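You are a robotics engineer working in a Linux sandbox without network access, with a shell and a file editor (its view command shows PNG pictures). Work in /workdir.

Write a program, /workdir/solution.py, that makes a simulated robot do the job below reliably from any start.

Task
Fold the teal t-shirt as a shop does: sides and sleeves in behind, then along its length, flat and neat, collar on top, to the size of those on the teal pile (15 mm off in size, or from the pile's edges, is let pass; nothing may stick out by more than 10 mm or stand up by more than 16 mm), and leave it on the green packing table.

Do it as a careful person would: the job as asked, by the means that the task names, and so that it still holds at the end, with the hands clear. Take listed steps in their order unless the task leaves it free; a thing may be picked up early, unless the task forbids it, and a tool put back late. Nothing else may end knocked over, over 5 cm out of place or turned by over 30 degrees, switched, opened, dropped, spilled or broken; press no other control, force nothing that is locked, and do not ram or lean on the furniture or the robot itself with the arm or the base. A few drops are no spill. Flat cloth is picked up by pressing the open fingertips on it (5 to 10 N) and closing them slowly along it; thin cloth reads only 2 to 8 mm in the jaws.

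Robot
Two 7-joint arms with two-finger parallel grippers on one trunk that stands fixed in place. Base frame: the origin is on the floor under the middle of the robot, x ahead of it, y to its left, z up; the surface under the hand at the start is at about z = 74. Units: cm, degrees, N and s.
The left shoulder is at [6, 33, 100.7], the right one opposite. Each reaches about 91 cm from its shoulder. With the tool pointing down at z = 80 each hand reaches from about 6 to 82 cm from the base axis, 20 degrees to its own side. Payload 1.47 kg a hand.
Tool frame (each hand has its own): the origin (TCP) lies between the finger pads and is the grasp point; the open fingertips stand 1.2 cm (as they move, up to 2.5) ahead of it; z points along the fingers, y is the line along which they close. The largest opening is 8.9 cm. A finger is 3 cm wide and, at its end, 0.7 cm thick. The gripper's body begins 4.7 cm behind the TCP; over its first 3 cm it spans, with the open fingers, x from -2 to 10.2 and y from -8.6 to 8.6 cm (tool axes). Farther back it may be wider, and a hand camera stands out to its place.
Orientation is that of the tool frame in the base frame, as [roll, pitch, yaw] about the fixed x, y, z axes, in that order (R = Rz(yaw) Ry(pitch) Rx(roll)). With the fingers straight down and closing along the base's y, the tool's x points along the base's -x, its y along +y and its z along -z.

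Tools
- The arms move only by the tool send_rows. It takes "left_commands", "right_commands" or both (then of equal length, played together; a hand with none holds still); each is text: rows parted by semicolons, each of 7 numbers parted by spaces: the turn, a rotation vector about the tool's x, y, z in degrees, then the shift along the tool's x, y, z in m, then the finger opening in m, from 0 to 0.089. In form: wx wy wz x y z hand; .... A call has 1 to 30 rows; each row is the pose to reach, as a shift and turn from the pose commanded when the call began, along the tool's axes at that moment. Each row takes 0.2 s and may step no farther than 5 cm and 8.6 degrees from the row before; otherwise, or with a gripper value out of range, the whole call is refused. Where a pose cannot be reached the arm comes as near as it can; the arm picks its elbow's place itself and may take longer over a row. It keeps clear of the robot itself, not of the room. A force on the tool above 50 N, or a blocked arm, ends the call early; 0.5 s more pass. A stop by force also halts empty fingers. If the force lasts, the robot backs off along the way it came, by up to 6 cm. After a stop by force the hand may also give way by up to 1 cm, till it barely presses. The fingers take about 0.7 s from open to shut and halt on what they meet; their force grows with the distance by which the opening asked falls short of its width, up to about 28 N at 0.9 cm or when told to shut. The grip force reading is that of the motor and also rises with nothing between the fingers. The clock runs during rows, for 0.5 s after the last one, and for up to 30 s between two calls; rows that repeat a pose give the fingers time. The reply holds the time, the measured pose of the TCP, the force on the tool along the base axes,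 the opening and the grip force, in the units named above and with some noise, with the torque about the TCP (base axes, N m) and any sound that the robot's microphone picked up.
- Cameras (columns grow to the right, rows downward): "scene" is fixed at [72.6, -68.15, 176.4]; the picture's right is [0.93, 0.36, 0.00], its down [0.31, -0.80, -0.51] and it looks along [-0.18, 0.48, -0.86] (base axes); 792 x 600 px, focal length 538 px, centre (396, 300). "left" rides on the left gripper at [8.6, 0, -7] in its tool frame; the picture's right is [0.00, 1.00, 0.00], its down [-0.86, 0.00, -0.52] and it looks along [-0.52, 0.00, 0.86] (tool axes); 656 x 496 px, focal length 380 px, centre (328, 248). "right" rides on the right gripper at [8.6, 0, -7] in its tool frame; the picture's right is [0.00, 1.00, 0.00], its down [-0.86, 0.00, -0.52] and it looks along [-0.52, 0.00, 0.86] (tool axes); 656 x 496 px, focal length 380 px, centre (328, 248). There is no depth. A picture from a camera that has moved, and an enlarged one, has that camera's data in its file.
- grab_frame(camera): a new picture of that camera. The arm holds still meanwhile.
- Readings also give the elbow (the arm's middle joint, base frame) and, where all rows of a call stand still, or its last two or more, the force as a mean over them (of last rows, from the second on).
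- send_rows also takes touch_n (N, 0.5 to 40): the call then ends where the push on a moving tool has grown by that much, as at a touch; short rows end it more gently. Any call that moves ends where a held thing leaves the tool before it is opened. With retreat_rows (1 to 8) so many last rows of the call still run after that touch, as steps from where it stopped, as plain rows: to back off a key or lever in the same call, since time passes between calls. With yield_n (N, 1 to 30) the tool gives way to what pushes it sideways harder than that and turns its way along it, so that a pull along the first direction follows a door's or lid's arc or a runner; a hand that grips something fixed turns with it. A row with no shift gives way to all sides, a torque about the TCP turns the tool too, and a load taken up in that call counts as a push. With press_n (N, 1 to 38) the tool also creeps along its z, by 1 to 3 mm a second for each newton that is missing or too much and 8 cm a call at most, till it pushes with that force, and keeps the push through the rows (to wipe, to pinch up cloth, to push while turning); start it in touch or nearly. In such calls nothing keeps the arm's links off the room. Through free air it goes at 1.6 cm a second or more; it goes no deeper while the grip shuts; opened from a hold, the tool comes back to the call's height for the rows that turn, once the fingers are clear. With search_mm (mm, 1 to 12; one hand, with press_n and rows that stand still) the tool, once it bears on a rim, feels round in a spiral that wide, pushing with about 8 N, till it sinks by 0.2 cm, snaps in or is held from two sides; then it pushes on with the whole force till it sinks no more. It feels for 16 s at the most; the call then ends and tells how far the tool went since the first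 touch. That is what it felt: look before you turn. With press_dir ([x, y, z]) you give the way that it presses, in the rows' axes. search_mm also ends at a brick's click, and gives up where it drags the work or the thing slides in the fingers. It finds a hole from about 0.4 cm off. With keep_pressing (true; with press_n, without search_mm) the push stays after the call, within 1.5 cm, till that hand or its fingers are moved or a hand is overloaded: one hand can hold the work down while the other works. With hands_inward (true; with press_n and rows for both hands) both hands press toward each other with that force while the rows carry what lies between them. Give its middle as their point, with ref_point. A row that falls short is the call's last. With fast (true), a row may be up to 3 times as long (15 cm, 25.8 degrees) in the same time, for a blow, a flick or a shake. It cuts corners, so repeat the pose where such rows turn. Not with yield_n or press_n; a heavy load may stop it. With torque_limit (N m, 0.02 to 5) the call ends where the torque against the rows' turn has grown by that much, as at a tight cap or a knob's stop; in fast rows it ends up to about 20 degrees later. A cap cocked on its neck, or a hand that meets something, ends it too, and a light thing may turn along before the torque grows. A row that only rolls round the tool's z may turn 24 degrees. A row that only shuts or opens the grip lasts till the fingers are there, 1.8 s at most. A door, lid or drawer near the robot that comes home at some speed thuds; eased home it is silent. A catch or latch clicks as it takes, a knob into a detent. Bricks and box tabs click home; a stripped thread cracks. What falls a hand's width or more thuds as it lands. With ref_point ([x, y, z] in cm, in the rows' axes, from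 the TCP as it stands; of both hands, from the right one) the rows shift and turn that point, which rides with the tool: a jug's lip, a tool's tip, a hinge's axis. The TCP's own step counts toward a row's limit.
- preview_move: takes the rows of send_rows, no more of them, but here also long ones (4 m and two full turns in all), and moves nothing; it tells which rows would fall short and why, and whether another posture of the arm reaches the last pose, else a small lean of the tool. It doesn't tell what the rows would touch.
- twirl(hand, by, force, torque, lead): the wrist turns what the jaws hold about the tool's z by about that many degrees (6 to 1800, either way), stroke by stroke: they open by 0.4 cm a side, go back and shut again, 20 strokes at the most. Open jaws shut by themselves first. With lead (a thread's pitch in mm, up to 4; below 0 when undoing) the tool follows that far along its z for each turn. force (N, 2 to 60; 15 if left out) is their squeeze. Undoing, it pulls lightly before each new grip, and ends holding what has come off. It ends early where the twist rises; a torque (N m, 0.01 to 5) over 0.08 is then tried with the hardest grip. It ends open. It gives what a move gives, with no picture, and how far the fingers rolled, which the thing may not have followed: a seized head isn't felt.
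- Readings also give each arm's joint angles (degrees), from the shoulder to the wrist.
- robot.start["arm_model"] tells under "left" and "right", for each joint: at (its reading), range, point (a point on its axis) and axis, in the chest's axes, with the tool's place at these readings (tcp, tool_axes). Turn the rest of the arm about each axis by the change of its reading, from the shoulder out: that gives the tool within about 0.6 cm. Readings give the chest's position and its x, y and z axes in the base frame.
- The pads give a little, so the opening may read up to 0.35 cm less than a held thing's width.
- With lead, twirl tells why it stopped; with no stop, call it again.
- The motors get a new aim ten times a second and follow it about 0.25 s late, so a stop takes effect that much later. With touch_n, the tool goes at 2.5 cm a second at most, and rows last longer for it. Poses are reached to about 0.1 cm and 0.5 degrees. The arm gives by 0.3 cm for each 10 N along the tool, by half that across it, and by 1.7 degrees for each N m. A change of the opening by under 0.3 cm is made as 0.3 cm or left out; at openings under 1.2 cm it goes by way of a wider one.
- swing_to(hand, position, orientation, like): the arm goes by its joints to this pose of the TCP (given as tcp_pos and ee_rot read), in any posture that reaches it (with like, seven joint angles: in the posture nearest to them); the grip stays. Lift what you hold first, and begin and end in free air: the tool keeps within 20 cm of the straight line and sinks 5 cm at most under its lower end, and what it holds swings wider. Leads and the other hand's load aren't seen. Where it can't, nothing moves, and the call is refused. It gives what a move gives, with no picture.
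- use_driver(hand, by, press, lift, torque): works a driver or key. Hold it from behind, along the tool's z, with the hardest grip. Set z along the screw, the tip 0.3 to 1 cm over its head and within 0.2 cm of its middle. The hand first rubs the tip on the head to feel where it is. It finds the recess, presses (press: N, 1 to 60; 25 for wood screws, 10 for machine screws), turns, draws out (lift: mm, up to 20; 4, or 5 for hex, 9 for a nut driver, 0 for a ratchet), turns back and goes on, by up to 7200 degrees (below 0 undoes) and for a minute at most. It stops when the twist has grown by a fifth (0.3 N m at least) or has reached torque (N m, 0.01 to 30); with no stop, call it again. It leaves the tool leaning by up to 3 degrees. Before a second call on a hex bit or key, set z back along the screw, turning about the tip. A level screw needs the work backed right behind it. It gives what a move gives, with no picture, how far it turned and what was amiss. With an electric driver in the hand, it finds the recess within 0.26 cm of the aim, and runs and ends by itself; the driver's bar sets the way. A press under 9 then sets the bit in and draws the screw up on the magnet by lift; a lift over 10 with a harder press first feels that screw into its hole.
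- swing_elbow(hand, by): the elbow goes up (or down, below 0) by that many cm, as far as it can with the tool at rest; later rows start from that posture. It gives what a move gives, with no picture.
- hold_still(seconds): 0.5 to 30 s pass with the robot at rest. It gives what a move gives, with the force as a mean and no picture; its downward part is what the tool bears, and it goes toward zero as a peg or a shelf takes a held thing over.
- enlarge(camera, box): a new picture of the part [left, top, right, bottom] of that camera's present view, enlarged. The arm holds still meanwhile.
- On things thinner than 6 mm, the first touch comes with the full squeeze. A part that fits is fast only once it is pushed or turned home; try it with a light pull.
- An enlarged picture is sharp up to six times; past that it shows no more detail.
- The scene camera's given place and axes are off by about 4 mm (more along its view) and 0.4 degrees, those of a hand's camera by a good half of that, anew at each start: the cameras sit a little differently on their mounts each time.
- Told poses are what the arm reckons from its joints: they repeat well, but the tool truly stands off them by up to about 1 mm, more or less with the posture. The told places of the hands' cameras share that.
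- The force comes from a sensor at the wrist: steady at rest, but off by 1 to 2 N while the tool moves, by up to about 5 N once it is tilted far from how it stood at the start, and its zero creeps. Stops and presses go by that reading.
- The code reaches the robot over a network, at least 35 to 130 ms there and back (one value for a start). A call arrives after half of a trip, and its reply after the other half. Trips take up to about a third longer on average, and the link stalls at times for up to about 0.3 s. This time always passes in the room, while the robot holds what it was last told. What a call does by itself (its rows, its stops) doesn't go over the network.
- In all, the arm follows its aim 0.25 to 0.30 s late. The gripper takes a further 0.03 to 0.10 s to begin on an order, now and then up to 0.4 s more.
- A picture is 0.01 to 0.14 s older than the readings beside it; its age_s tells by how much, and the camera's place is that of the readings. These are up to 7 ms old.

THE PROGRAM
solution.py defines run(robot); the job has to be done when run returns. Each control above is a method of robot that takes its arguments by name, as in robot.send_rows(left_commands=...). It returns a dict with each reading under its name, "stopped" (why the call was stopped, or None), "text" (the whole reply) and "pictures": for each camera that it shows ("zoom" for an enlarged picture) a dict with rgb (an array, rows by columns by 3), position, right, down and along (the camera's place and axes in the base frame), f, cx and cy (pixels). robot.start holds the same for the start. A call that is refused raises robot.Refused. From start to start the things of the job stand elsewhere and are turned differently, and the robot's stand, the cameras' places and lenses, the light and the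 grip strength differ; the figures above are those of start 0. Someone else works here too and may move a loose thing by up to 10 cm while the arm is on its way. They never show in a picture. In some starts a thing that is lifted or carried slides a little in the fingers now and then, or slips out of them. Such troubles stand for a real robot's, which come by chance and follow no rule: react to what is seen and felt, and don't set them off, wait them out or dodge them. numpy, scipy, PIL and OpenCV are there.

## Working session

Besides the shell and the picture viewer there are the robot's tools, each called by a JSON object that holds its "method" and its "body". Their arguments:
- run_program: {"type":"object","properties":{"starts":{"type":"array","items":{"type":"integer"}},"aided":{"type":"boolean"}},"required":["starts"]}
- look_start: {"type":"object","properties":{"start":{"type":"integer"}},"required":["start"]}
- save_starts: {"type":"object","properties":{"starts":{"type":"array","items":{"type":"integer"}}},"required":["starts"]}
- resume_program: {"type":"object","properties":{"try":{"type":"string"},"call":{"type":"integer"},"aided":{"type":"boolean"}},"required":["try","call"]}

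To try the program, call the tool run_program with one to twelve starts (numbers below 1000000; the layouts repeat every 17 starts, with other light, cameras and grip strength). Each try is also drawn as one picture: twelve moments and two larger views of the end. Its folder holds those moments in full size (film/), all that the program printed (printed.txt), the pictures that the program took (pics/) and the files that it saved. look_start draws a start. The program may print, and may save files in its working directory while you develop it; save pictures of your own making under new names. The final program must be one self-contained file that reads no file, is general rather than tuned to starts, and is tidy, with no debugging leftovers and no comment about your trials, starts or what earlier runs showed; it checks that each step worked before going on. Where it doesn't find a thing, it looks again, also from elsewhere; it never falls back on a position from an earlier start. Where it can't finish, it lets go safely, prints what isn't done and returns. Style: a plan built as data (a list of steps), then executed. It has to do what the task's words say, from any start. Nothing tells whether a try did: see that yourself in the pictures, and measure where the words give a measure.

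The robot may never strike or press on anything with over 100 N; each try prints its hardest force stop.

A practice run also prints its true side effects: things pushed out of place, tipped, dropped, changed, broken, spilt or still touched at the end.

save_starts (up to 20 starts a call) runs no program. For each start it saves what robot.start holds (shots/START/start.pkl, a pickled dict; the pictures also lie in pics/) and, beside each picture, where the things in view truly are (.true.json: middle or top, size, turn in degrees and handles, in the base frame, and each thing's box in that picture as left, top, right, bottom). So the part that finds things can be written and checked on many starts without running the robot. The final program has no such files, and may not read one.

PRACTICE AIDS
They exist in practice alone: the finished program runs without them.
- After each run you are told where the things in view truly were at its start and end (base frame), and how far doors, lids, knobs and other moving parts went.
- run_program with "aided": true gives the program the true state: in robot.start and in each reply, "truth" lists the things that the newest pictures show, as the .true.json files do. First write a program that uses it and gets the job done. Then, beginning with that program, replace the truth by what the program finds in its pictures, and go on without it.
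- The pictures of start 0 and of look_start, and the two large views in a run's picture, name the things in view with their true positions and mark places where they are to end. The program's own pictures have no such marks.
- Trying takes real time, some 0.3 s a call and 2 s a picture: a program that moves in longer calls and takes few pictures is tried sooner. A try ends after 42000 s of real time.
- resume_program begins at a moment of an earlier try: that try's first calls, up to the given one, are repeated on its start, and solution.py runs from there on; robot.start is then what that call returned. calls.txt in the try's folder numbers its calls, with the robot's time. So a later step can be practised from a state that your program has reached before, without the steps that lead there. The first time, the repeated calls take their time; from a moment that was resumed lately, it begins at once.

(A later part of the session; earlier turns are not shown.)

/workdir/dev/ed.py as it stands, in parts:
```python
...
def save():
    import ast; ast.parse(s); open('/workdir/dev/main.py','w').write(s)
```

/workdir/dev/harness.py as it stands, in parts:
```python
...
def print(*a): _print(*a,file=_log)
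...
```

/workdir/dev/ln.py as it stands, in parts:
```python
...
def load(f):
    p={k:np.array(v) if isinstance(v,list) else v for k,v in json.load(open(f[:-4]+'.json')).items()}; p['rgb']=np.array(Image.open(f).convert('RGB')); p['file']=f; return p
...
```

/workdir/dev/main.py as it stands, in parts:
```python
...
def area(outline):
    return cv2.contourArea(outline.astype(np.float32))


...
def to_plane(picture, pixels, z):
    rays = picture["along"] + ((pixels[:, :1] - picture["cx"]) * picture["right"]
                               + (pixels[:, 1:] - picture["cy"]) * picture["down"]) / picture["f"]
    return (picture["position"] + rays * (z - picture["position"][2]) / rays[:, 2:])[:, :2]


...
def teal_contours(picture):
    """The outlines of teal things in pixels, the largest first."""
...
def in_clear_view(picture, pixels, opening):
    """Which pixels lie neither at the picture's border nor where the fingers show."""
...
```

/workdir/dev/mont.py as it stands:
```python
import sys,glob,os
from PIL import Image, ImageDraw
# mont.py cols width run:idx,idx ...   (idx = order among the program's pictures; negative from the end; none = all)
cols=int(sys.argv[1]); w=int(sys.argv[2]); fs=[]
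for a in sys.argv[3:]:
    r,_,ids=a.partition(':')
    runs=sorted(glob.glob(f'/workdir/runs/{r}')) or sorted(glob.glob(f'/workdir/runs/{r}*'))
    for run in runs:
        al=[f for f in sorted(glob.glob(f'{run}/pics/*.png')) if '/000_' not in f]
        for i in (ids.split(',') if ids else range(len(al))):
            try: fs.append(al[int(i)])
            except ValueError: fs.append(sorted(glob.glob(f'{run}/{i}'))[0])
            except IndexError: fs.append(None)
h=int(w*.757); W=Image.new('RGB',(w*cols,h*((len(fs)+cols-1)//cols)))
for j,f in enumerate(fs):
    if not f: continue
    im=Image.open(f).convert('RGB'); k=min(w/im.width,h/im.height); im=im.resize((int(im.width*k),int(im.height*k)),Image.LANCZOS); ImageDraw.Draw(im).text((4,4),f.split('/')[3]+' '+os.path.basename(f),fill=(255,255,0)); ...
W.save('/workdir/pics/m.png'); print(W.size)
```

{"method": "run_program", "body": {"starts": [2013,2014,2015,2016,2017,2018,2019,2020,2021,2022,2023,2024]}}

```text
start 2013: the program ran to its end; ended at 124 s after 77 calls; force stops 0; side effects: none; picture: runs/037_start2013/film.png
truly, at the start (base frame, cm): green packing table top [52.4, 8.0, 74.0], turned 90.0 degrees; teal t-shirt middle [47.7, 13.5, 74.2], its own corners (two of the hem, then the upper outer ends) [[62.6, -7.1, 74.2], [32.5, -6.9, 74.3], [24.7, 23.8, 74.3], [70.8, 23.5, 74.3]], the middle of its top edge [47.8, 31.5, 74.2], 100% lying open; yellow polishing cloth middle [68.5, 55.1, 76.3], its own corners [[65.3, 56.4, 74.7], [66.2, 48.8, 74.1], [70.3, 59.1, 78.3], [73.0, 69.0, 73.7]], 22% lying open; folded teal t-shirt middle [33.8, -23.4, 77.0], turned -88.0 degrees; folded teal t-shirt middle [34.4, -22.9, 75.0], turned -90.0 degrees; white laundry tub middle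 [71.0, -24.7, 78.2], turned -90.0 degrees
truly, at the end (base frame, cm): green packing table top [52.4, 8.0, 74.0], turned 90.0 degrees; teal t-shirt middle [41.7, 3.1, 75.0], its own corners (two of the hem, then the upper outer ends) [[43.8, -6.9, 75.6], [37.4, -7.1, 75.2], [45.6, 2.1, 75.8], [37.4, 1.2, 74.8]], the middle of its top edge [42.0, -5.1, 74.7], 29% lying open; folded teal t-shirt middle [33.8, -23.4, 77.0], turned -88.0 degrees; folded teal t-shirt middle [34.4, -22.9, 75.0], turned -90.0 degrees; white laundry tub middle [71.0, -24.7, 78.2], turned -90.0 degrees
Those on the pile measure 17.4 x 18.8 cm.
The shirt measures 17.3 x 19.0 cm; it sticks out by 0.4 cm at most.
The shirt is folded.

start 2014: the program ran to its end; ended at 129 s after 79 calls; force stops 0; side effects: none; picture: runs/037_start2014/film.png
truly, at the start (base frame, cm): green packing table top [52.4, 8.0, 74.0], turned 90.0 degrees; teal t-shirt middle [47.7, 12.6, 74.2], its own corners (two of the hem, then the upper outer ends) [[32.9, 33.2, 74.2], [63.0, 32.8, 74.3], [70.6, 2.1, 74.3], [24.5, 2.7, 74.3]], the middle of its top edge [47.5, -5.5, 74.2], 100% lying open; folded teal t-shirt middle [36.7, -23.5, 77.0], turned -104.0 degrees; folded teal t-shirt middle [37.1, -23.1, 75.0], turned -106.0 degrees; yellow polishing cloth middle [68.5, 55.1, 76.3], its own corners [[65.3, 56.4, 74.7], [66.2, 48.8, 74.1], [70.3, 59.1, 78.3], [73.0, 69.0, 73.7]], 22% lying open; white laundry tub middle [65.0, -31.7, 78.2], turned -87.0 degrees
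truly, at the end (base frame, cm): green packing table top [52.4, 8.0, 74.0], turned 90.0 degrees; teal t-shirt middle [41.7, 20.5, 75.0], its own corners (two of the hem, then the upper outer ends) [[37.2, 31.4, 75.2], [45.2, 30.7, 75.7], [37.2, 22.1, 75.1], [45.7, 21.1, 75.9]], the middle of its top edge [41.9, 28.8, 74.6], 30% lying open; folded teal t-shirt middle [36.7, -23.5, 77.0], turned -104.0 degrees; folded teal t-shirt middle [37.1, -23.1, 75.0], turned -106.0 degrees; white laundry tub middle [65.0, -31.7, 78.2], turned -87.0 degrees
Those on the pile measure 17.5 x 19.0 cm.
The shirt measures 17.5 x 19.0 cm; it sticks out by 0.4 cm at most.
The shirt is folded.

start 2015: the program ran to its end; ended at 146 s after 93 calls; force stops 0; side effects: none; picture: runs/037_start2015/film.png
truly, at the start (base frame, cm): green packing table top [57.5, 8.0, 74.0], turned 90.0 degrees; teal t-shirt middle [52.7, 12.5, 74.2], its own corners (two of the hem, then the upper outer ends) [[39.5, 34.3, 74.2], [69.5, 31.6, 74.3], [74.7, 0.3, 74.3], [28.8, 4.5, 74.3]], the middle of its top edge [51.0, -5.4, 74.2], 100% lying open; folded teal t-shirt middle [44.0, -23.9, 77.0], turned -84.0 degrees; folded teal t-shirt middle [44.6, -23.1, 75.0], turned -87.0 degrees; yellow polishing cloth middle [73.5, 55.1, 76.3], its own corners [[70.3, 56.3, 74.7], [71.2, 48.7, 74.1], [75.3, 59.1, 78.3], [78.0, 68.9, 73.7]], 22% lying open; white laundry tub middle [72.5, -25.7, 78.2], turned -99.0 degrees
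truly, at the end (base frame, cm): green packing table top [57.5, 8.0, 74.0], turned 90.0 degrees; teal t-shirt middle [41.9, 20.5, 75.0], its own corners (two of the hem, then the upper outer ends) [[36.9, 31.5, 75.3], [45.5, 30.9, 75.6], [37.5, 20.8, 74.9], [46.0, 21.4, 75.6]], the middle of its top edge [41.8, 28.7, 74.6], 30% lying open; folded teal t-shirt middle [44.0, -23.9, 77.0], turned -84.0 degrees; folded teal t-shirt middle [44.6, -23.1, 75.0], turned -87.0 degrees; white laundry tub middle [72.5, -25.7, 78.2], turned -99.0 degrees
Those on the pile measure 17.6 x 18.9 cm.
The shirt measures 17.9 x 19.4 cm; it sticks out by 0.4 cm at most.
The shirt is folded.

start 2016: the program ran to its end; ended at 129 s after 79 calls; force stops 0; side effects: none; picture: runs/037_start2016/film.png
truly, at the start (base frame, cm): green packing table top [52.5, 8.0, 74.0], turned 90.0 degrees; teal t-shirt middle [47.7, 13.5, 74.2], its own corners (two of the hem, then the upper outer ends) [[64.4, -5.7, 74.2], [34.3, -8.2, 74.3], [23.9, 21.7, 74.3], [69.8, 25.5, 74.3]], the middle of its top edge [46.2, 31.4, 74.2], 100% lying open; folded teal t-shirt middle [37.0, -26.3, 77.0], turned -84.0 degrees; folded teal t-shirt middle [37.6, -25.5, 75.0], turned -86.0 degrees; white laundry tub middle [67.2, -28.2, 78.2], turned -82.0 degrees; yellow polishing cloth middle [68.5, 55.1, 76.3], its own corners [[65.3, 56.3, 74.7], [66.2, 48.7, 74.1], [70.3, 59.1, 78.3], [73.0, 68.9, 73.7]], 22% lying open
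truly, at the end (base frame, cm): green packing table top [52.5, 8.0, 74.0], turned 90.0 degrees; teal t-shirt middle [41.8, 3.3, 75.0], its own corners (two of the hem, then the upper outer ends) [[45.1, -7.6, 75.2], [37.1, -7.0, 75.4], [45.7, 2.8, 75.7], [44.6, 3.6, 75.1]], the middle of its top edge [41.9, -5.1, 75.0], 30% lying open; folded teal t-shirt middle [37.0, -26.3, 77.0], turned -84.0 degrees; folded teal t-shirt middle [37.6, -25.5, 75.0], turned -86.0 degrees; white laundry tub middle [67.2, -28.2, 78.2], turned -82.0 degrees
Those on the pile measure 17.4 x 18.8 cm.
The shirt measures 17.7 x 18.9 cm; it sticks out by 0.6 cm at most.
The shirt is folded.

start 2017: the program ran to its end; ended at 140 s after 85 calls; force stops 0; side effects: none; picture: runs/037_start2017/film.png
truly, at the start (base frame, cm): green packing table top [57.4, 3.0, 74.0], turned 90.0 degrees; teal t-shirt middle [52.7, 8.5, 74.2], its own corners (two of the hem, then the upper outer ends) [[67.3, -12.3, 74.2], [37.2, -11.7, 74.3], [29.9, 19.1, 74.3], [76.0, 18.1, 74.3]], the middle of its top edge [53.1, 26.5, 74.2], 100% lying open; folded teal t-shirt middle [40.4, -28.4, 77.0], turned -87.0 degrees; yellow polishing cloth middle [73.5, 50.2, 76.3], its own corners [[70.3, 51.4, 74.7], [71.2, 43.8, 74.1], [75.3, 54.2, 78.3], [78.0, 64.0, 73.7]], 22% lying open; folded teal t-shirt middle [41.0, -27.8, 75.0], turned -89.0 degrees
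truly, at the end (base frame, cm): green packing table top [57.4, 3.0, 74.0], turned 90.0 degrees; teal t-shirt middle [41.8, 2.9, 75.0], its own corners (two of the hem, then the upper outer ends) [[47.3, -7.6, 75.0], [37.7, -7.2, 75.5], [45.8, 1.9, 75.4], [38.7, 1.0, 74.5]], the middle of its top edge [41.9, -5.2, 74.6], 30% lying open; folded teal t-shirt middle [40.4, -28.4, 77.0], turned -87.0 degrees; folded teal t-shirt middle [41.0, -27.8, 75.0], turned -89.0 degrees; white laundry tub middle [73.8, -35.2, 78.2], turned -86.0 degrees
Those on the pile measure 17.5 x 18.9 cm.
The shirt measures 18.4 x 19.0 cm; it sticks out by 0.4 cm at most.
The shirt is folded.

start 2018: the program ran to its end; ended at 142 s after 79 calls; force stops 0; side effects: none; picture: runs/037_start2018/film.png
truly, at the start (base frame, cm): green packing table top [52.4, 8.0, 74.0], turned 90.0 degrees; teal t-shirt middle [47.7, 13.5, 74.2], its own corners (two of the hem, then the upper outer ends) [[61.7, -7.8, 74.2], [31.6, -6.2, 74.3], [25.3, 24.8, 74.3], [71.3, 22.4, 74.3]], the middle of its top edge [48.7, 31.5, 74.2], 100% lying open; folded teal t-shirt middle [38.5, -24.0, 77.0], turned -80.0 degrees; folded teal t-shirt middle [38.9, -23.1, 75.0], turned -82.0 degrees; yellow polishing cloth middle [68.5, 55.1, 76.3], its own corners [[65.3, 56.4, 74.7], [66.2, 48.8, 74.1], [70.3, 59.1, 78.3], [73.0, 69.0, 73.7]], 22% lying open; white laundry tub middle [67.8, -34.7, 78.2], turned -90.0 degrees
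truly, at the end (base frame, cm): green packing table top [52.4, 8.0, 74.0], turned 90.0 degrees; teal t-shirt middle [41.5, 3.1, 75.0], its own corners (two of the hem, then the upper outer ends) [[44.6, -7.8, 75.2], [37.4, -7.2, 75.3], [46.2, 2.7, 75.4], [36.9, 1.7, 74.9]], the middle of its top edge [41.7, -5.4, 74.6], 29% lying open; folded teal t-shirt middle [38.5, -24.0, 77.0], turned -80.0 degrees; folded teal t-shirt middle [38.9, -23.1, 75.0], turned -82.0 degrees; white laundry tub middle [67.8, -34.7, 78.2], turned -90.0 degrees
Those on the pile measure 17.5 x 19.0 cm.
The shirt measures 17.5 x 19.3 cm; it sticks out by 0.5 cm at most.
The shirt is folded.

start 2019: the program ran to its end; ended at 145 s after 87 calls; force stops 0; side effects: none; picture: runs/037_start2019/film.png
truly, at the start (base frame, cm): green packing table top [52.5, 8.0, 74.0], turned 90.0 degrees; teal t-shirt middle [47.7, 12.5, 74.2], its own corners (two of the hem, then the upper outer ends) [[31.2, 31.9, 74.2], [61.3, 34.1, 74.3], [71.4, 4.1, 74.3], [25.5, 0.8, 74.3]], the middle of its top edge [49.0, -5.4, 74.2], 100% lying open; folded teal t-shirt middle [34.6, -24.7, 77.0], turned -88.0 degrees; folded teal t-shirt middle [35.2, -24.2, 75.0], turned -91.0 degrees; white laundry tub middle [65.2, -31.4, 78.2], turned -83.0 degrees
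truly, at the end (base frame, cm): green packing table top [52.5, 8.0, 74.0], turned 90.0 degrees; teal t-shirt middle [41.4, 21.1, 75.0], its own corners (two of the hem, then the upper outer ends) [[36.9, 31.3, 75.0], [44.4, 31.6, 75.3], [37.3, 23.1, 74.7], [45.4, 21.8, 75.5]], the middle of its top edge [40.8, 29.3, 74.6], 30% lying open; folded teal t-shirt middle [34.6, -24.7, 77.0], turned -88.0 degrees; folded teal t-shirt middle [35.2, -24.2, 75.0], turned -91.0 degrees; white laundry tub middle [65.2, -31.4, 78.2], turned -83.0 degrees
Those on the pile measure 17.5 x 19.0 cm.
The shirt measures 17.6 x 19.1 cm; it sticks out by 0.3 cm at most.
The shirt is folded.

start 2020: the program ran to its end; ended at 136 s after 79 calls; force stops 0; side effects: none; picture: runs/037_start2020/film.png
truly, at the start (base frame, cm): green packing table top [52.4, 8.0, 74.0], turned 90.0 degrees; teal t-shirt middle [47.7, 12.6, 74.2], its own corners (two of the hem, then the upper outer ends) [[33.8, 33.9, 74.2], [63.9, 32.1, 74.3], [70.1, 1.1, 74.3], [24.1, 3.8, 74.3]], the middle of its top edge [46.6, -5.4, 74.2], 100% lying open; folded teal t-shirt middle [33.9, -23.9, 77.0], turned -87.0 degrees; folded teal t-shirt middle [34.5, -23.4, 75.0], turned -90.0 degrees; white laundry tub middle [69.0, -31.4, 78.2], turned -95.0 degrees
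truly, at the end (base frame, cm): green packing table top [52.4, 8.0, 74.0], turned 90.0 degrees; teal t-shirt middle [41.9, 20.7, 75.0], its own corners (two of the hem, then the upper outer ends) [[37.5, 31.3, 75.6], [45.6, 30.7, 75.6], [37.5, 22.3, 75.0], [45.3, 22.0, 75.2]], the middle of its top edge [42.5, 29.2, 74.6], 30% lying open; folded teal t-shirt middle [33.9, -23.9, 77.0], turned -87.0 degrees; folded teal t-shirt middle [34.5, -23.4, 75.0], turned -90.0 degrees; white laundry tub middle [69.0, -31.4, 78.2], turned -95.0 degrees
Those on the pile measure 17.5 x 19.0 cm.
The shirt measures 17.5 x 18.6 cm; it sticks out by 0.4 cm at most.
The shirt is folded.

start 2021: the program ran to its end; ended at 130 s after 77 calls; force stops 0; side effects: none; picture: runs/037_start2021/film.png
truly, at the start (base frame, cm): green packing table top [52.4, 8.0, 74.0], turned 90.0 degrees; teal t-shirt middle [47.7, 12.6, 74.2], its own corners (two of the hem, then the upper outer ends) [[33.7, 33.8, 74.2], [63.8, 32.2, 74.3], [70.2, 1.3, 74.3], [24.2, 3.6, 74.3]], the middle of its top edge [46.8, -5.4, 74.2], 100% lying open; yellow polishing cloth middle [68.5, 55.1, 76.3], its own corners [[65.3, 56.4, 74.7], [66.2, 48.8, 74.1], [70.3, 59.1, 78.3], [73.0, 69.0, 73.7]], 22% lying open; folded teal t-shirt middle [32.9, -25.6, 77.0], turned -88.0 degrees; white laundry tub middle [65.7, -27.4, 78.2], turned -88.0 degrees; folded teal t-shirt middle [33.5, -25.1, 75.0], turned -91.0 degrees
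truly, at the end (base frame, cm): green packing table top [52.4, 8.0, 74.0], turned 90.0 degrees; teal t-shirt middle [42.0, 21.2, 75.0], its own corners (two of the hem, then the upper outer ends) [[37.1, 32.2, 75.3], [45.1, 31.2, 75.6], [37.5, 22.7, 75.2], [46.1, 21.2, 75.3]], the middle of its top edge [42.1, 29.5, 74.6], 30% lying open; folded teal t-shirt middle [32.9, -25.6, 77.0], turned -88.0 degrees; folded teal t-shirt middle [33.5, -25.1, 75.0], turned -91.0 degrees; white laundry tub middle [65.7, -27.4, 78.2], turned -88.0 degrees
Those on the pile measure 17.5 x 18.9 cm.
The shirt measures 17.8 x 19.2 cm; it sticks out by 0.3 cm at most.
The shirt is folded.

start 2022: the program ran to its end; ended at 137 s after 79 calls; force stops 0; side effects: none; picture: runs/037_start2022/film.png
truly, at the start (base frame, cm): green packing table top [52.5, 8.0, 74.0], turned 90.0 degrees; teal t-shirt middle [47.7, 13.5, 74.2], its own corners (two of the hem, then the upper outer ends) [[61.0, -8.2, 74.2], [31.0, -5.7, 74.3], [25.6, 25.5, 74.3], [71.5, 21.6, 74.3]], the middle of its top edge [49.2, 31.4, 74.2], 100% lying open; folded teal t-shirt middle [37.2, -23.3, 77.0], turned -94.0 degrees; folded teal t-shirt middle [37.8, -22.9, 75.0], turned -97.0 degrees
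truly, at the end (base frame, cm): green packing table top [52.5, 8.0, 74.0], turned 90.0 degrees; teal t-shirt middle [42.1, 3.4, 75.0], its own corners (two of the hem, then the upper outer ends) [[47.4, -7.5, 75.1], [37.7, -6.8, 75.5], [46.3, 2.6, 75.1], [38.8, 2.4, 74.5]], the middle of its top edge [41.7, -4.8, 74.6], 31% lying open; folded teal t-shirt middle [37.2, -23.3, 77.0], turned -94.0 degrees; folded teal t-shirt middle [37.8, -22.9, 75.0], turned -97.0 degrees; white laundry tub middle [68.3, -26.9, 78.2], turned -98.0 degrees
Those on the pile measure 17.6 x 18.9 cm.
The shirt measures 18.7 x 19.1 cm; it sticks out by 0.3 cm at most.
The shirt is folded.

start 2023: the program ran to its end; ended at 132 s after 79 calls; force stops 0; side effects: none; picture: runs/037_start2023/film.png
truly, at the start (base frame, cm): green packing table top [52.4, 8.0, 74.0], turned 90.0 degrees; teal t-shirt middle [47.7, 12.6, 74.2], its own corners (two of the hem, then the upper outer ends) [[34.4, 34.2, 74.2], [64.4, 31.7, 74.3], [69.8, 0.5, 74.3], [23.9, 4.4, 74.3]], the middle of its top edge [46.1, -5.4, 74.2], 100% lying open; yellow polishing cloth middle [68.5, 55.1, 76.3], its own corners [[65.3, 56.4, 74.7], [66.2, 48.8, 74.1], [70.3, 59.1, 78.3], [73.0, 69.0, 73.7]], 22% lying open; folded teal t-shirt middle [37.1, -25.9, 77.0], turned -77.0 degrees; folded teal t-shirt middle [37.5, -25.0, 75.0], turned -80.0 degrees
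truly, at the end (base frame, cm): green packing table top [52.4, 8.0, 74.0], turned 90.0 degrees; teal t-shirt middle [41.8, 20.5, 75.0], its own corners (two of the hem, then the upper outer ends) [[37.1, 31.7, 75.2], [44.2, 30.4, 75.5], [37.4, 22.8, 75.0], [46.1, 20.3, 75.4]], the middle of its top edge [41.6, 28.7, 74.6], 29% lying open; folded teal t-shirt middle [37.1, -25.9, 77.0], turned -77.0 degrees; folded teal t-shirt middle [37.5, -25.0, 75.0], turned -80.0 degrees; white laundry tub middle [68.3, -32.8, 78.2], turned -95.0 degrees
Those on the pile measure 17.3 x 18.7 cm.
The shirt measures 17.3 x 19.5 cm; it sticks out by 0.6 cm at most.
The shirt is folded.

start 2024: the program ran to its end; ended at 132 s after 79 calls; force stops 0; side effects: none; picture: runs/037_start2024/film.png
truly, at the start (base frame, cm): green packing table top [52.5, 8.0, 74.0], turned 90.0 degrees; teal t-shirt middle [47.7, 13.5, 74.2], its own corners (two of the hem, then the upper outer ends) [[63.5, -6.4, 74.2], [33.5, -7.6, 74.3], [24.3, 22.7, 74.3], [70.3, 24.5, 74.3]], the middle of its top edge [47.0, 31.5, 74.2], 100% lying open; folded teal t-shirt middle [36.7, -23.6, 77.0], turned -89.0 degrees; folded teal t-shirt middle [37.3, -23.1, 75.0], turned -91.0 degrees; yellow polishing cloth middle [68.5, 55.1, 76.3], its own corners [[65.3, 56.3, 74.7], [66.2, 48.7, 74.1], [70.3, 59.1, 78.3], [73.0, 68.9, 73.7]], 22% lying open; white laundry tub middle [63.9, -28.4, 78.2], turned -85.0 degrees
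truly, at the end (base frame, cm): green packing table top [52.5, 8.0, 74.0], turned 90.0 degrees; teal t-shirt middle [41.5, 3.8, 75.0], its own corners (two of the hem, then the upper outer ends) [[44.1, -6.5, 75.6], [36.1, -6.6, 75.3], [45.5, 3.2, 75.7], [38.8, 1.2, 74.5]], the middle of its top edge [40.7, -4.2, 74.6], 30% lying open; folded teal t-shirt middle [36.7, -23.6, 77.0], turned -89.0 degrees; folded teal t-shirt middle [37.3, -23.1, 75.0], turned -91.0 degrees; white laundry tub middle [63.9, -28.4, 78.2], turned -85.0 degrees
Those on the pile measure 17.4 x 18.9 cm.
The shirt measures 17.7 x 19.0 cm; it sticks out by 0.6 cm at most.
The shirt is folded.
```

```bash
cd /workdir && cmp solution.py dev/sol_037.py && python3 dev/ev.py '037_*' -w && python3 dev/hm.py '037_start201[3-8]' && cp pics/hm.png pics/hm1.png && python3 dev/hm.py '037_start2019' '037_start202*' && python3 -c "
from PIL import Image
a,b=Image.open('/workdir/pics/hm1.png'),Image.open('/workdir/pics/hm.png'); h=a.height//3
W=Image.new('RGB',(a.width,2*h)); W.paste(a.crop((0,0,a.width,h)),(0,0)); W.paste(b.crop((0,0,b.width,h)),(0,h)); W.resize((1800,int(1800*2*h/a.width))).save('/workdir/pics/hm2.png')"; for r in runs/037*; do echo $r $(ls $r/pics/*.png | wc -l); done
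```

```text
037_start2013 body 17.4x19.1 box 17.9x19.5 out 0.4 median 1.6 up 0.6
037_start2014 body 17.6x19.1 box 18.2x19.6 out 0.4 median 2.0 up 0.8
037_start2015 body 17.9x19.5 box 18.6x19.8 out 0.4 median 1.7 up 2.8
037_start2016 body 17.7x19.0 box 18.6x19.5 out 0.6 median 2.1 up 0.7
037_start2017 body 18.4x19.1 box 19.0x19.4 out 0.4 median 1.6 up 3.3
037_start2018 body 17.6x19.4 box 18.3x19.8 out 0.5 median 2.5 up 2.7
037_start2019 body 17.7x19.2 box 18.2x19.5 out 0.3 median 1.9 up 0.7
037_start2020 body 17.5x18.7 box 18.1x19.2 out 0.4 median 1.9 up 0.9
037_start2021 body 17.8x19.3 box 18.4x19.8 out 0.3 median 2.2 up 0.5
037_start2022 body 18.8x19.2 box 19.1x19.6 out 0.3 median 1.7 up 0.9
037_start2023 body 17.4x19.6 box 18.6x20.1 out 0.6 median 2.6 up 0.7
037_start2024 body 17.7x19.0 box 18.8x19.6 out 0.7 median 2.0 up 0.9
runs/037_start2013 24
runs/037_start2014 24
runs/037_start2015 31
runs/037_start2016 24
runs/037_start2017 27
runs/037_start2018 24
runs/037_start2019 25
runs/037_start2020 24
runs/037_start2021 24
runs/037_start2022 24
runs/037_start2023 24
runs/037_start2024 24
```

View /workdir/pics/end.png

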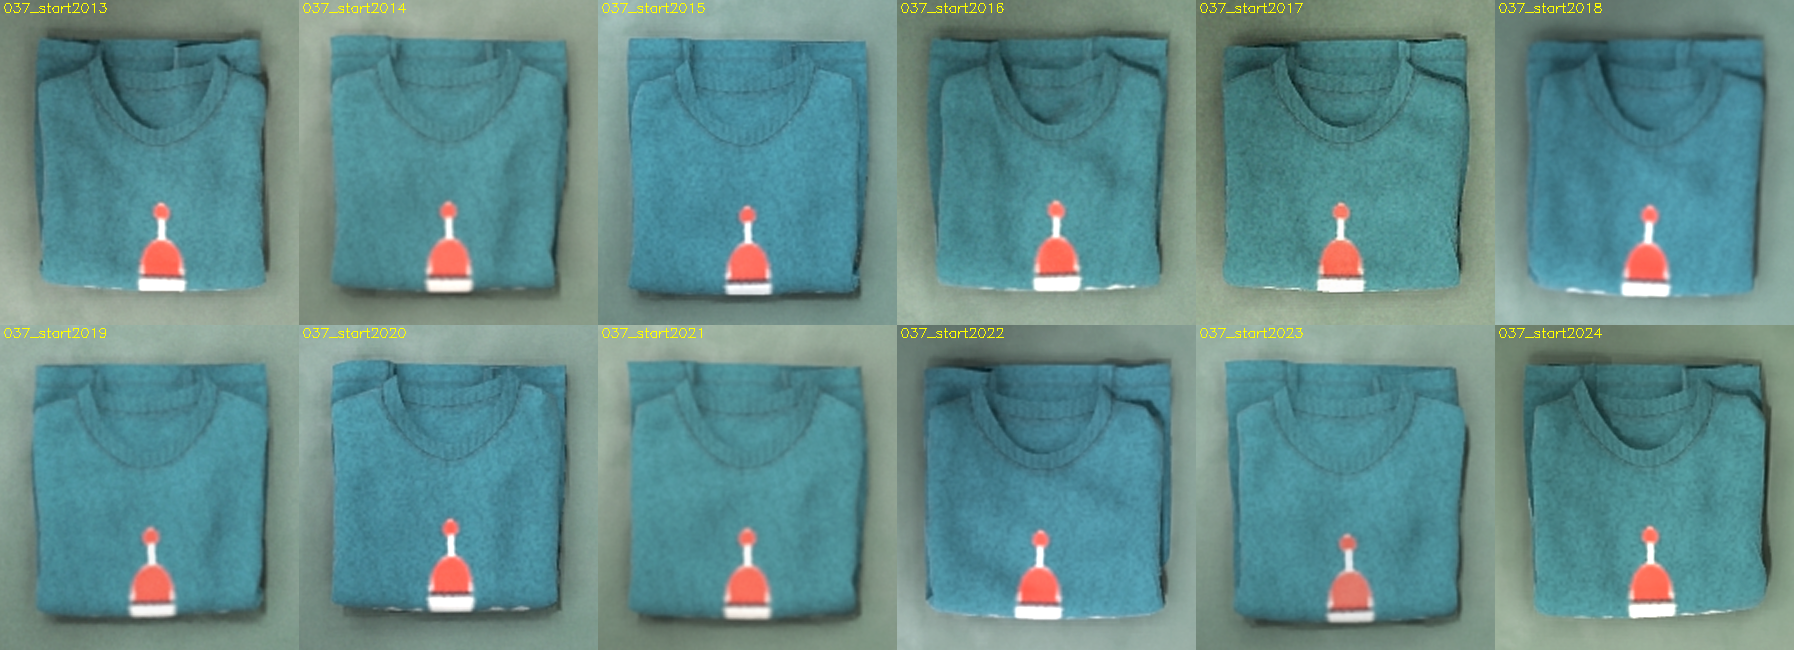

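View /workdir/pics/strip.png

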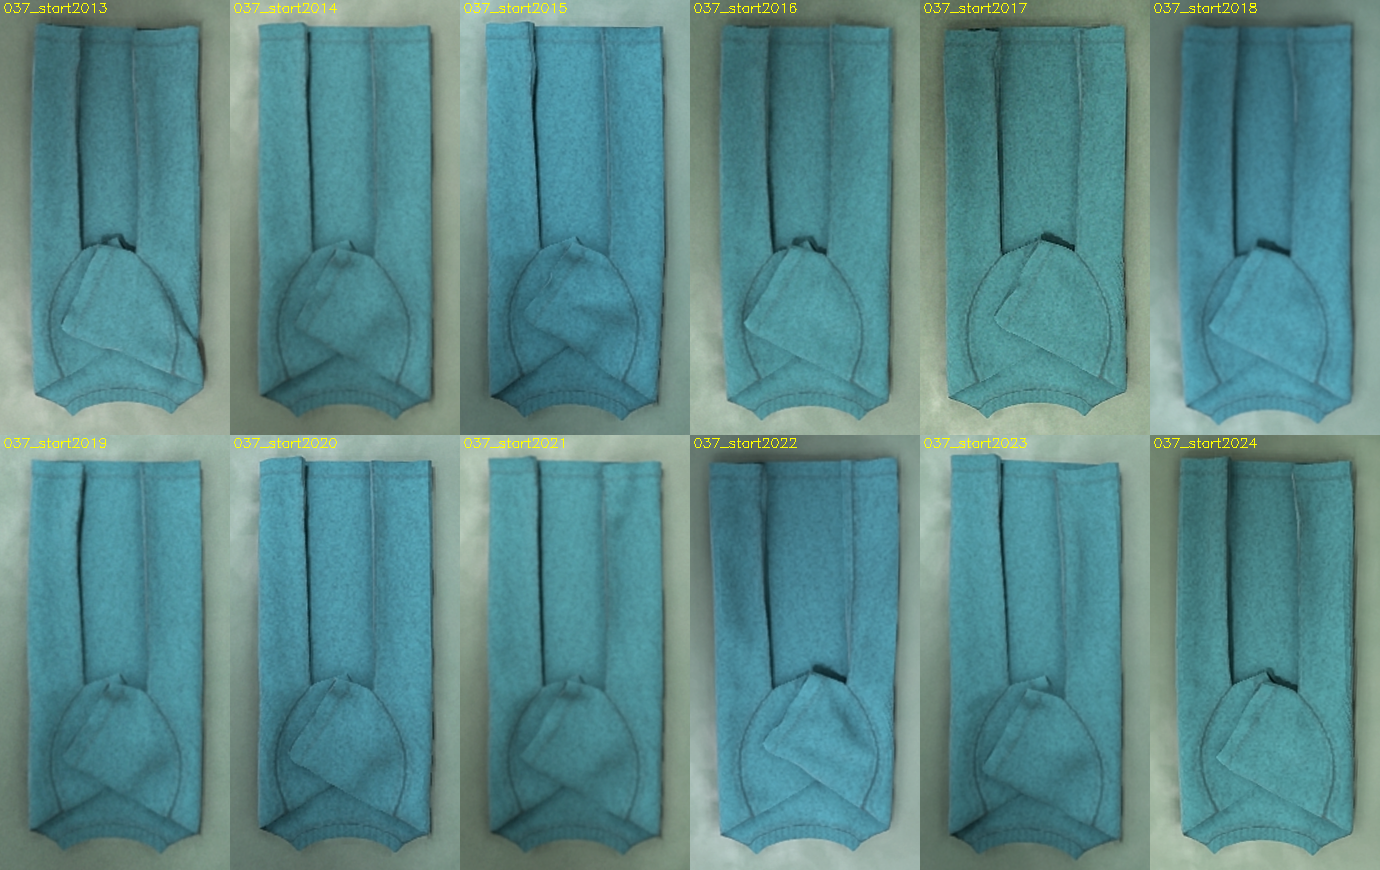

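View /workdir/pics/hm2.png

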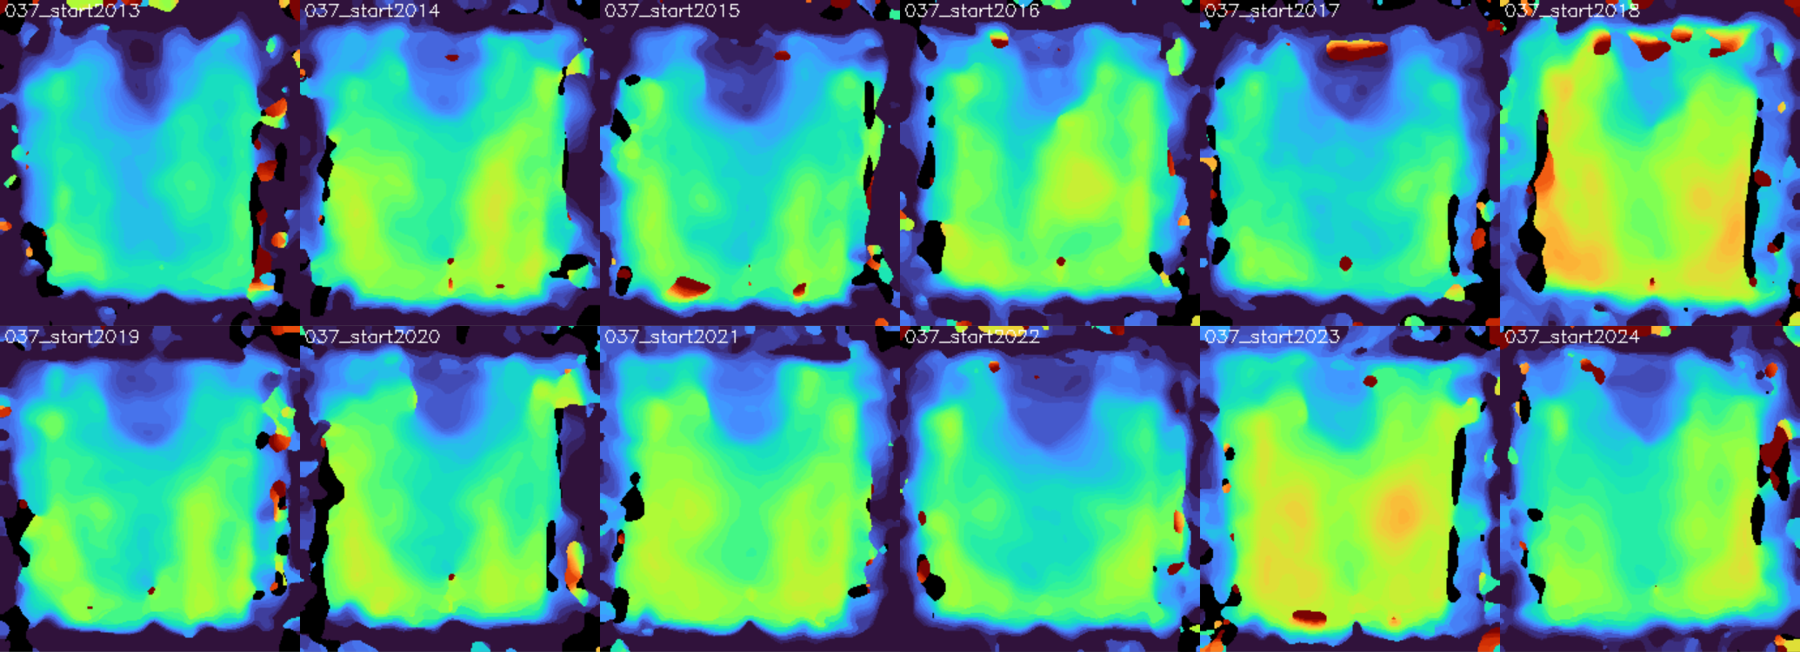

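```bash
cd /workdir && python3 - <<'E'
import glob,json,os
for s in (2015,2017,2019):
    print(s)
    for f in sorted(glob.glob(f'runs/037_start{s}/pics/*.json')):
        if '/000_' in f: continue
        print('  ',os.path.basename(f)[:-5],[round(v,1) for v in json.load(open(f))['position']],end=';')
    print()
E
python3 dev/mont.py 5 340 037_start2015:0,1,2,3,4,5,6,7,8,9,10,11,12,13,14 037_start2017:3,4,5,6,7,8,9,10,11,12 037_start2019:4,5,6,7,8,9,10,11,12,13
```

```text
2015
   003_right [38.0, -23.7, 111.8];   005_right [40.5, -25.6, 111.8];   008_right [48.5, -25.7, 111.8];   010_right [44.4, -25.8, 111.8];   014_left [48.1, 14.4, 126.8];   016_left [48.8, 14.6, 126.8];   018_left [48.9, 14.5, 126.8];   021_left [50.1, 22.3, 126.7];   023_left [48.8, 14.3, 126.8];   025_left [48.8, 14.6, 126.8];   027_left [42.0, 5.3, 126.8];   030_left [47.7, 12.6, 126.8];   032_left [42.3, 40.3, 93.5];   033_right [36.2, 13.1, 93.4];   051_left [43.6, 13.6, 126.8];   053_left [44.0, 13.3, 126.8];   055_left [56.1, 37.0, 93.6];   056_right [58.5, 9.4, 93.6];   072_left [43.7, 13.4, 126.8];   074_left [44.1, 13.4, 126.8];   079_left [58.6, -3.9, 93.4];   080_right [25.4, -3.4, 93.3];   096_left [42.1, 23.4, 126.7];   098_left [42.6, 23.4, 126.8];   107_left [42.7, 23.3, 126.8];   109_left [38.6, 20.7, 107.8];   112_left [46.5, 20.8, 107.7];   114_left [42.6, 23.4, 126.8];
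2017
   003_right [37.9, -23.6, 111.7];   005_right [37.0, -30.0, 111.7];   008_right [45.0, -29.9, 111.8];   010_right [41.0, -30.0, 111.8];   014_left [48.1, 14.4, 126.8];   016_left [46.8, 11.6, 126.7];   018_left [46.9, 11.5, 126.7];   021_left [50.1, 22.3, 126.8];   023_right [39.4, -0.8, 93.3];   024_left [28.2, 24.8, 93.5];   042_left [43.5, 14.7, 126.8];   044_left [43.8, 14.6, 126.8];   046_right [54.8, 3.1, 93.3];   047_left [67.0, 27.9, 93.4];   063_left [44.0, 14.6, 126.8];   065_left [43.9, 14.5, 126.8];   071_left [59.3, 26.6, 93.4];   072_right [25.1, 27.0, 93.2];   088_left [41.9, 5.1, 126.8];   090_left [41.8, 5.0, 126.8];   099_left [41.9, 5.0, 126.8];   101_left [38.3, 1.2, 107.8];   104_left [46.3, 1.3, 107.8];   106_left [41.9, 5.1, 126.9];
2019
   003_right [37.9, -23.6, 111.8];   006_right [30.7, -26.5, 111.8];   008_right [38.7, -26.5, 111.7];   010_right [34.7, -26.4, 111.8];   014_left [48.0, 14.5, 126.8];   016_left [32.6, 38.6, 93.6];   017_right [31.6, 10.6, 93.3];   028_right [31.0, 10.3, 93.5];   045_left [43.6, 13.7, 126.9];   047_left [43.5, 14.5, 126.8];   049_left [54.3, 38.5, 93.4];   050_right [57.6, 10.9, 93.2];   066_left [43.3, 14.2, 126.7];   068_left [43.9, 14.7, 126.8];   073_left [59.0, -1.9, 93.3];   074_right [25.8, -3.1, 93.2];   090_left [41.1, 23.7, 126.7];   092_left [41.7, 24.4, 126.8];   101_left [41.8, 24.5, 126.8];   103_left [37.6, 21.8, 107.8];   106_left [45.6, 21.9, 107.8];   108_left [41.6, 24.5, 126.8];
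(1700, 1799)
```

View /workdir/pics/m.png

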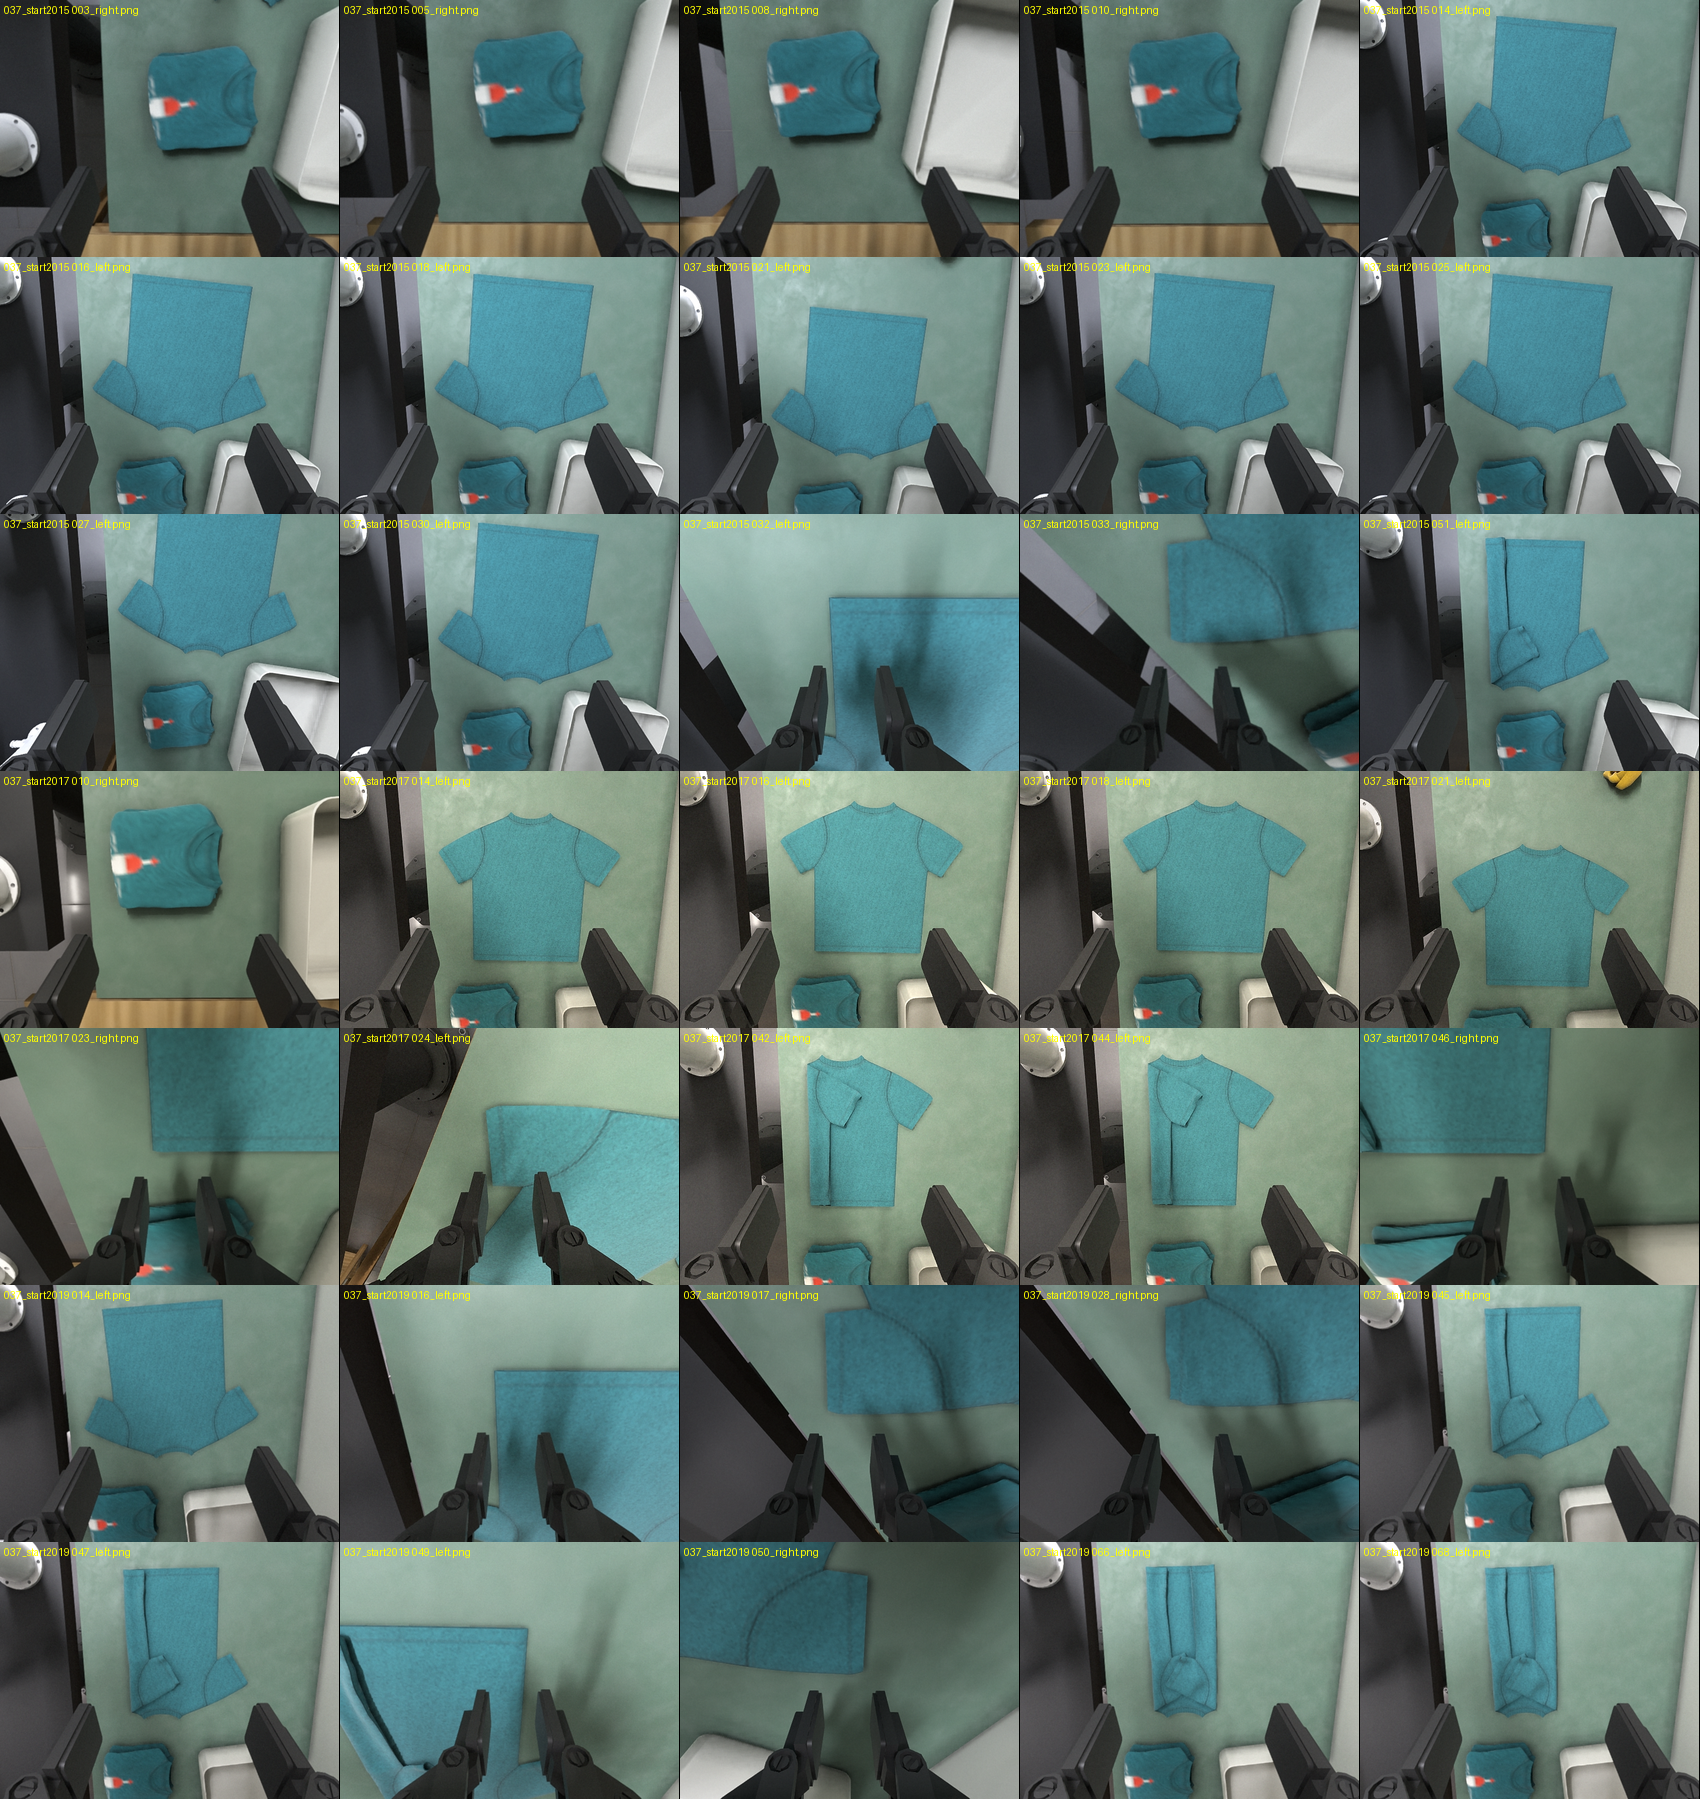

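```bash
cd /workdir && cat > /tmp/v.py <<'E'
import sys,glob,json; sys.path[:0]=['/workdir/dev']
import numpy as np, cv2, main as S
from PIL import Image
def load(f):
    p={k:np.array(v) if isinstance(v,list) else v for k,v in json.load(open(f[:-4]+'.json')).items()}; p['rgb']=np.array(Image.open(f).convert('RGB')); return p
for s,ids in((2015,(14,16,18,21,23,25,27,30)),(2017,(14,16,18,21))):
    for i in ids:
        p=load(f'runs/037_start{s}/pics/{i:03d}_left.png'); c=S.teal_contours(p)[0]; ok=S.in_clear_view(p,c,8.9); n=(c-(p['cx'],p['cy']))/p['f']
        print(s,i,'f',round(p['f']),'area',round(S.area(S.to_plane(p,c,74.35))),'bad',(~ok).sum(),*( [n[~ok].min(0).round(3),n[~ok].max(0).round(3)] if (~ok).any() else []))
# silhouette of the wide-open fingers over many starts, in units of the focal length
acc=np.zeros((400,520)); k=0; fs=[]
for run in sorted(glob.glob('runs/03[47]_*')):
    for pat in('0[01]?_left.png','00[3-9]_right.png'):
        f=[f for f in sorted(glob.glob(run+'/pics/'+pat)) if '/000_' not in f][0]; p=load(f); fs.append(p['f'])
        g=p['rgb'].astype(np.float32).mean(2); X,Y=np.meshgrid((np.arange(520)-260)/300,(np.arange(400)-200)/300)
        acc+=cv2.remap(g,(p['cx']+X*p['f']).astype(np.float32),(p['cy']+Y*p['f']).astype(np.float32),cv2.INTER_LINEAR); k+=1
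print('f range',min(fs),max(fs))
im=cv2.resize(np.dstack([np.clip(acc/k*1.6,0,255).astype(np.uint8)]*3),None,fx=2.5,fy=2.5)
for t in np.arange(-.8,.81,.1):
    x=int((260+300*t)*2.5); y=int((200+300*t)*2.5)
    cv2.line(im,(x,0),(x,1000),(0,120,255),1); cv2.putText(im,f'{t:.1f}',(x+2,14),0,.5,(255,255,0),1); cv2.line(im,(0,y),(1300,y),(0,120,255),1); cv2.putText(im,f'{t:.1f}',(2,y-2),0,.5,(255,255,0),1)
Image.fromarray(im).save('pics/fingers.png')
E
python3 /tmp/v.py
```

```text
2015 14 f 380 area 1282 bad 61 [0.341 0.15 ] [0.393 0.17 ]
2015 16 f 380 area 1281 bad 55 [0.341 0.15 ] [0.388 0.168]
2015 18 f 380 area 1283 bad 55 [0.341 0.15 ] [0.388 0.169]
2015 21 f 380 area 1273 bad 290 [-0.394  0.15 ] [0.447 0.295]
2015 23 f 380 area 1282 bad 55 [0.341 0.15 ] [0.388 0.169]
2015 25 f 380 area 1282 bad 52 [0.341 0.15 ] [0.386 0.167]
2015 27 f 380 area 1143 bad 733 [-0.057 -0.652] [ 0.571 -0.645]
2015 30 f 380 area 1283 bad 0
2017 14 f 380 area 1269 bad 192 [0.341 0.15 ] [0.363 0.315]
2017 16 f 380 area 1268 bad 156 [0.341 0.15 ] [0.371 0.273]
2017 18 f 380 area 1267 bad 165 [0.341 0.15 ] [0.381 0.271]
2017 21 f 380 area 1270 bad 0
f range 380.0 380.0
```

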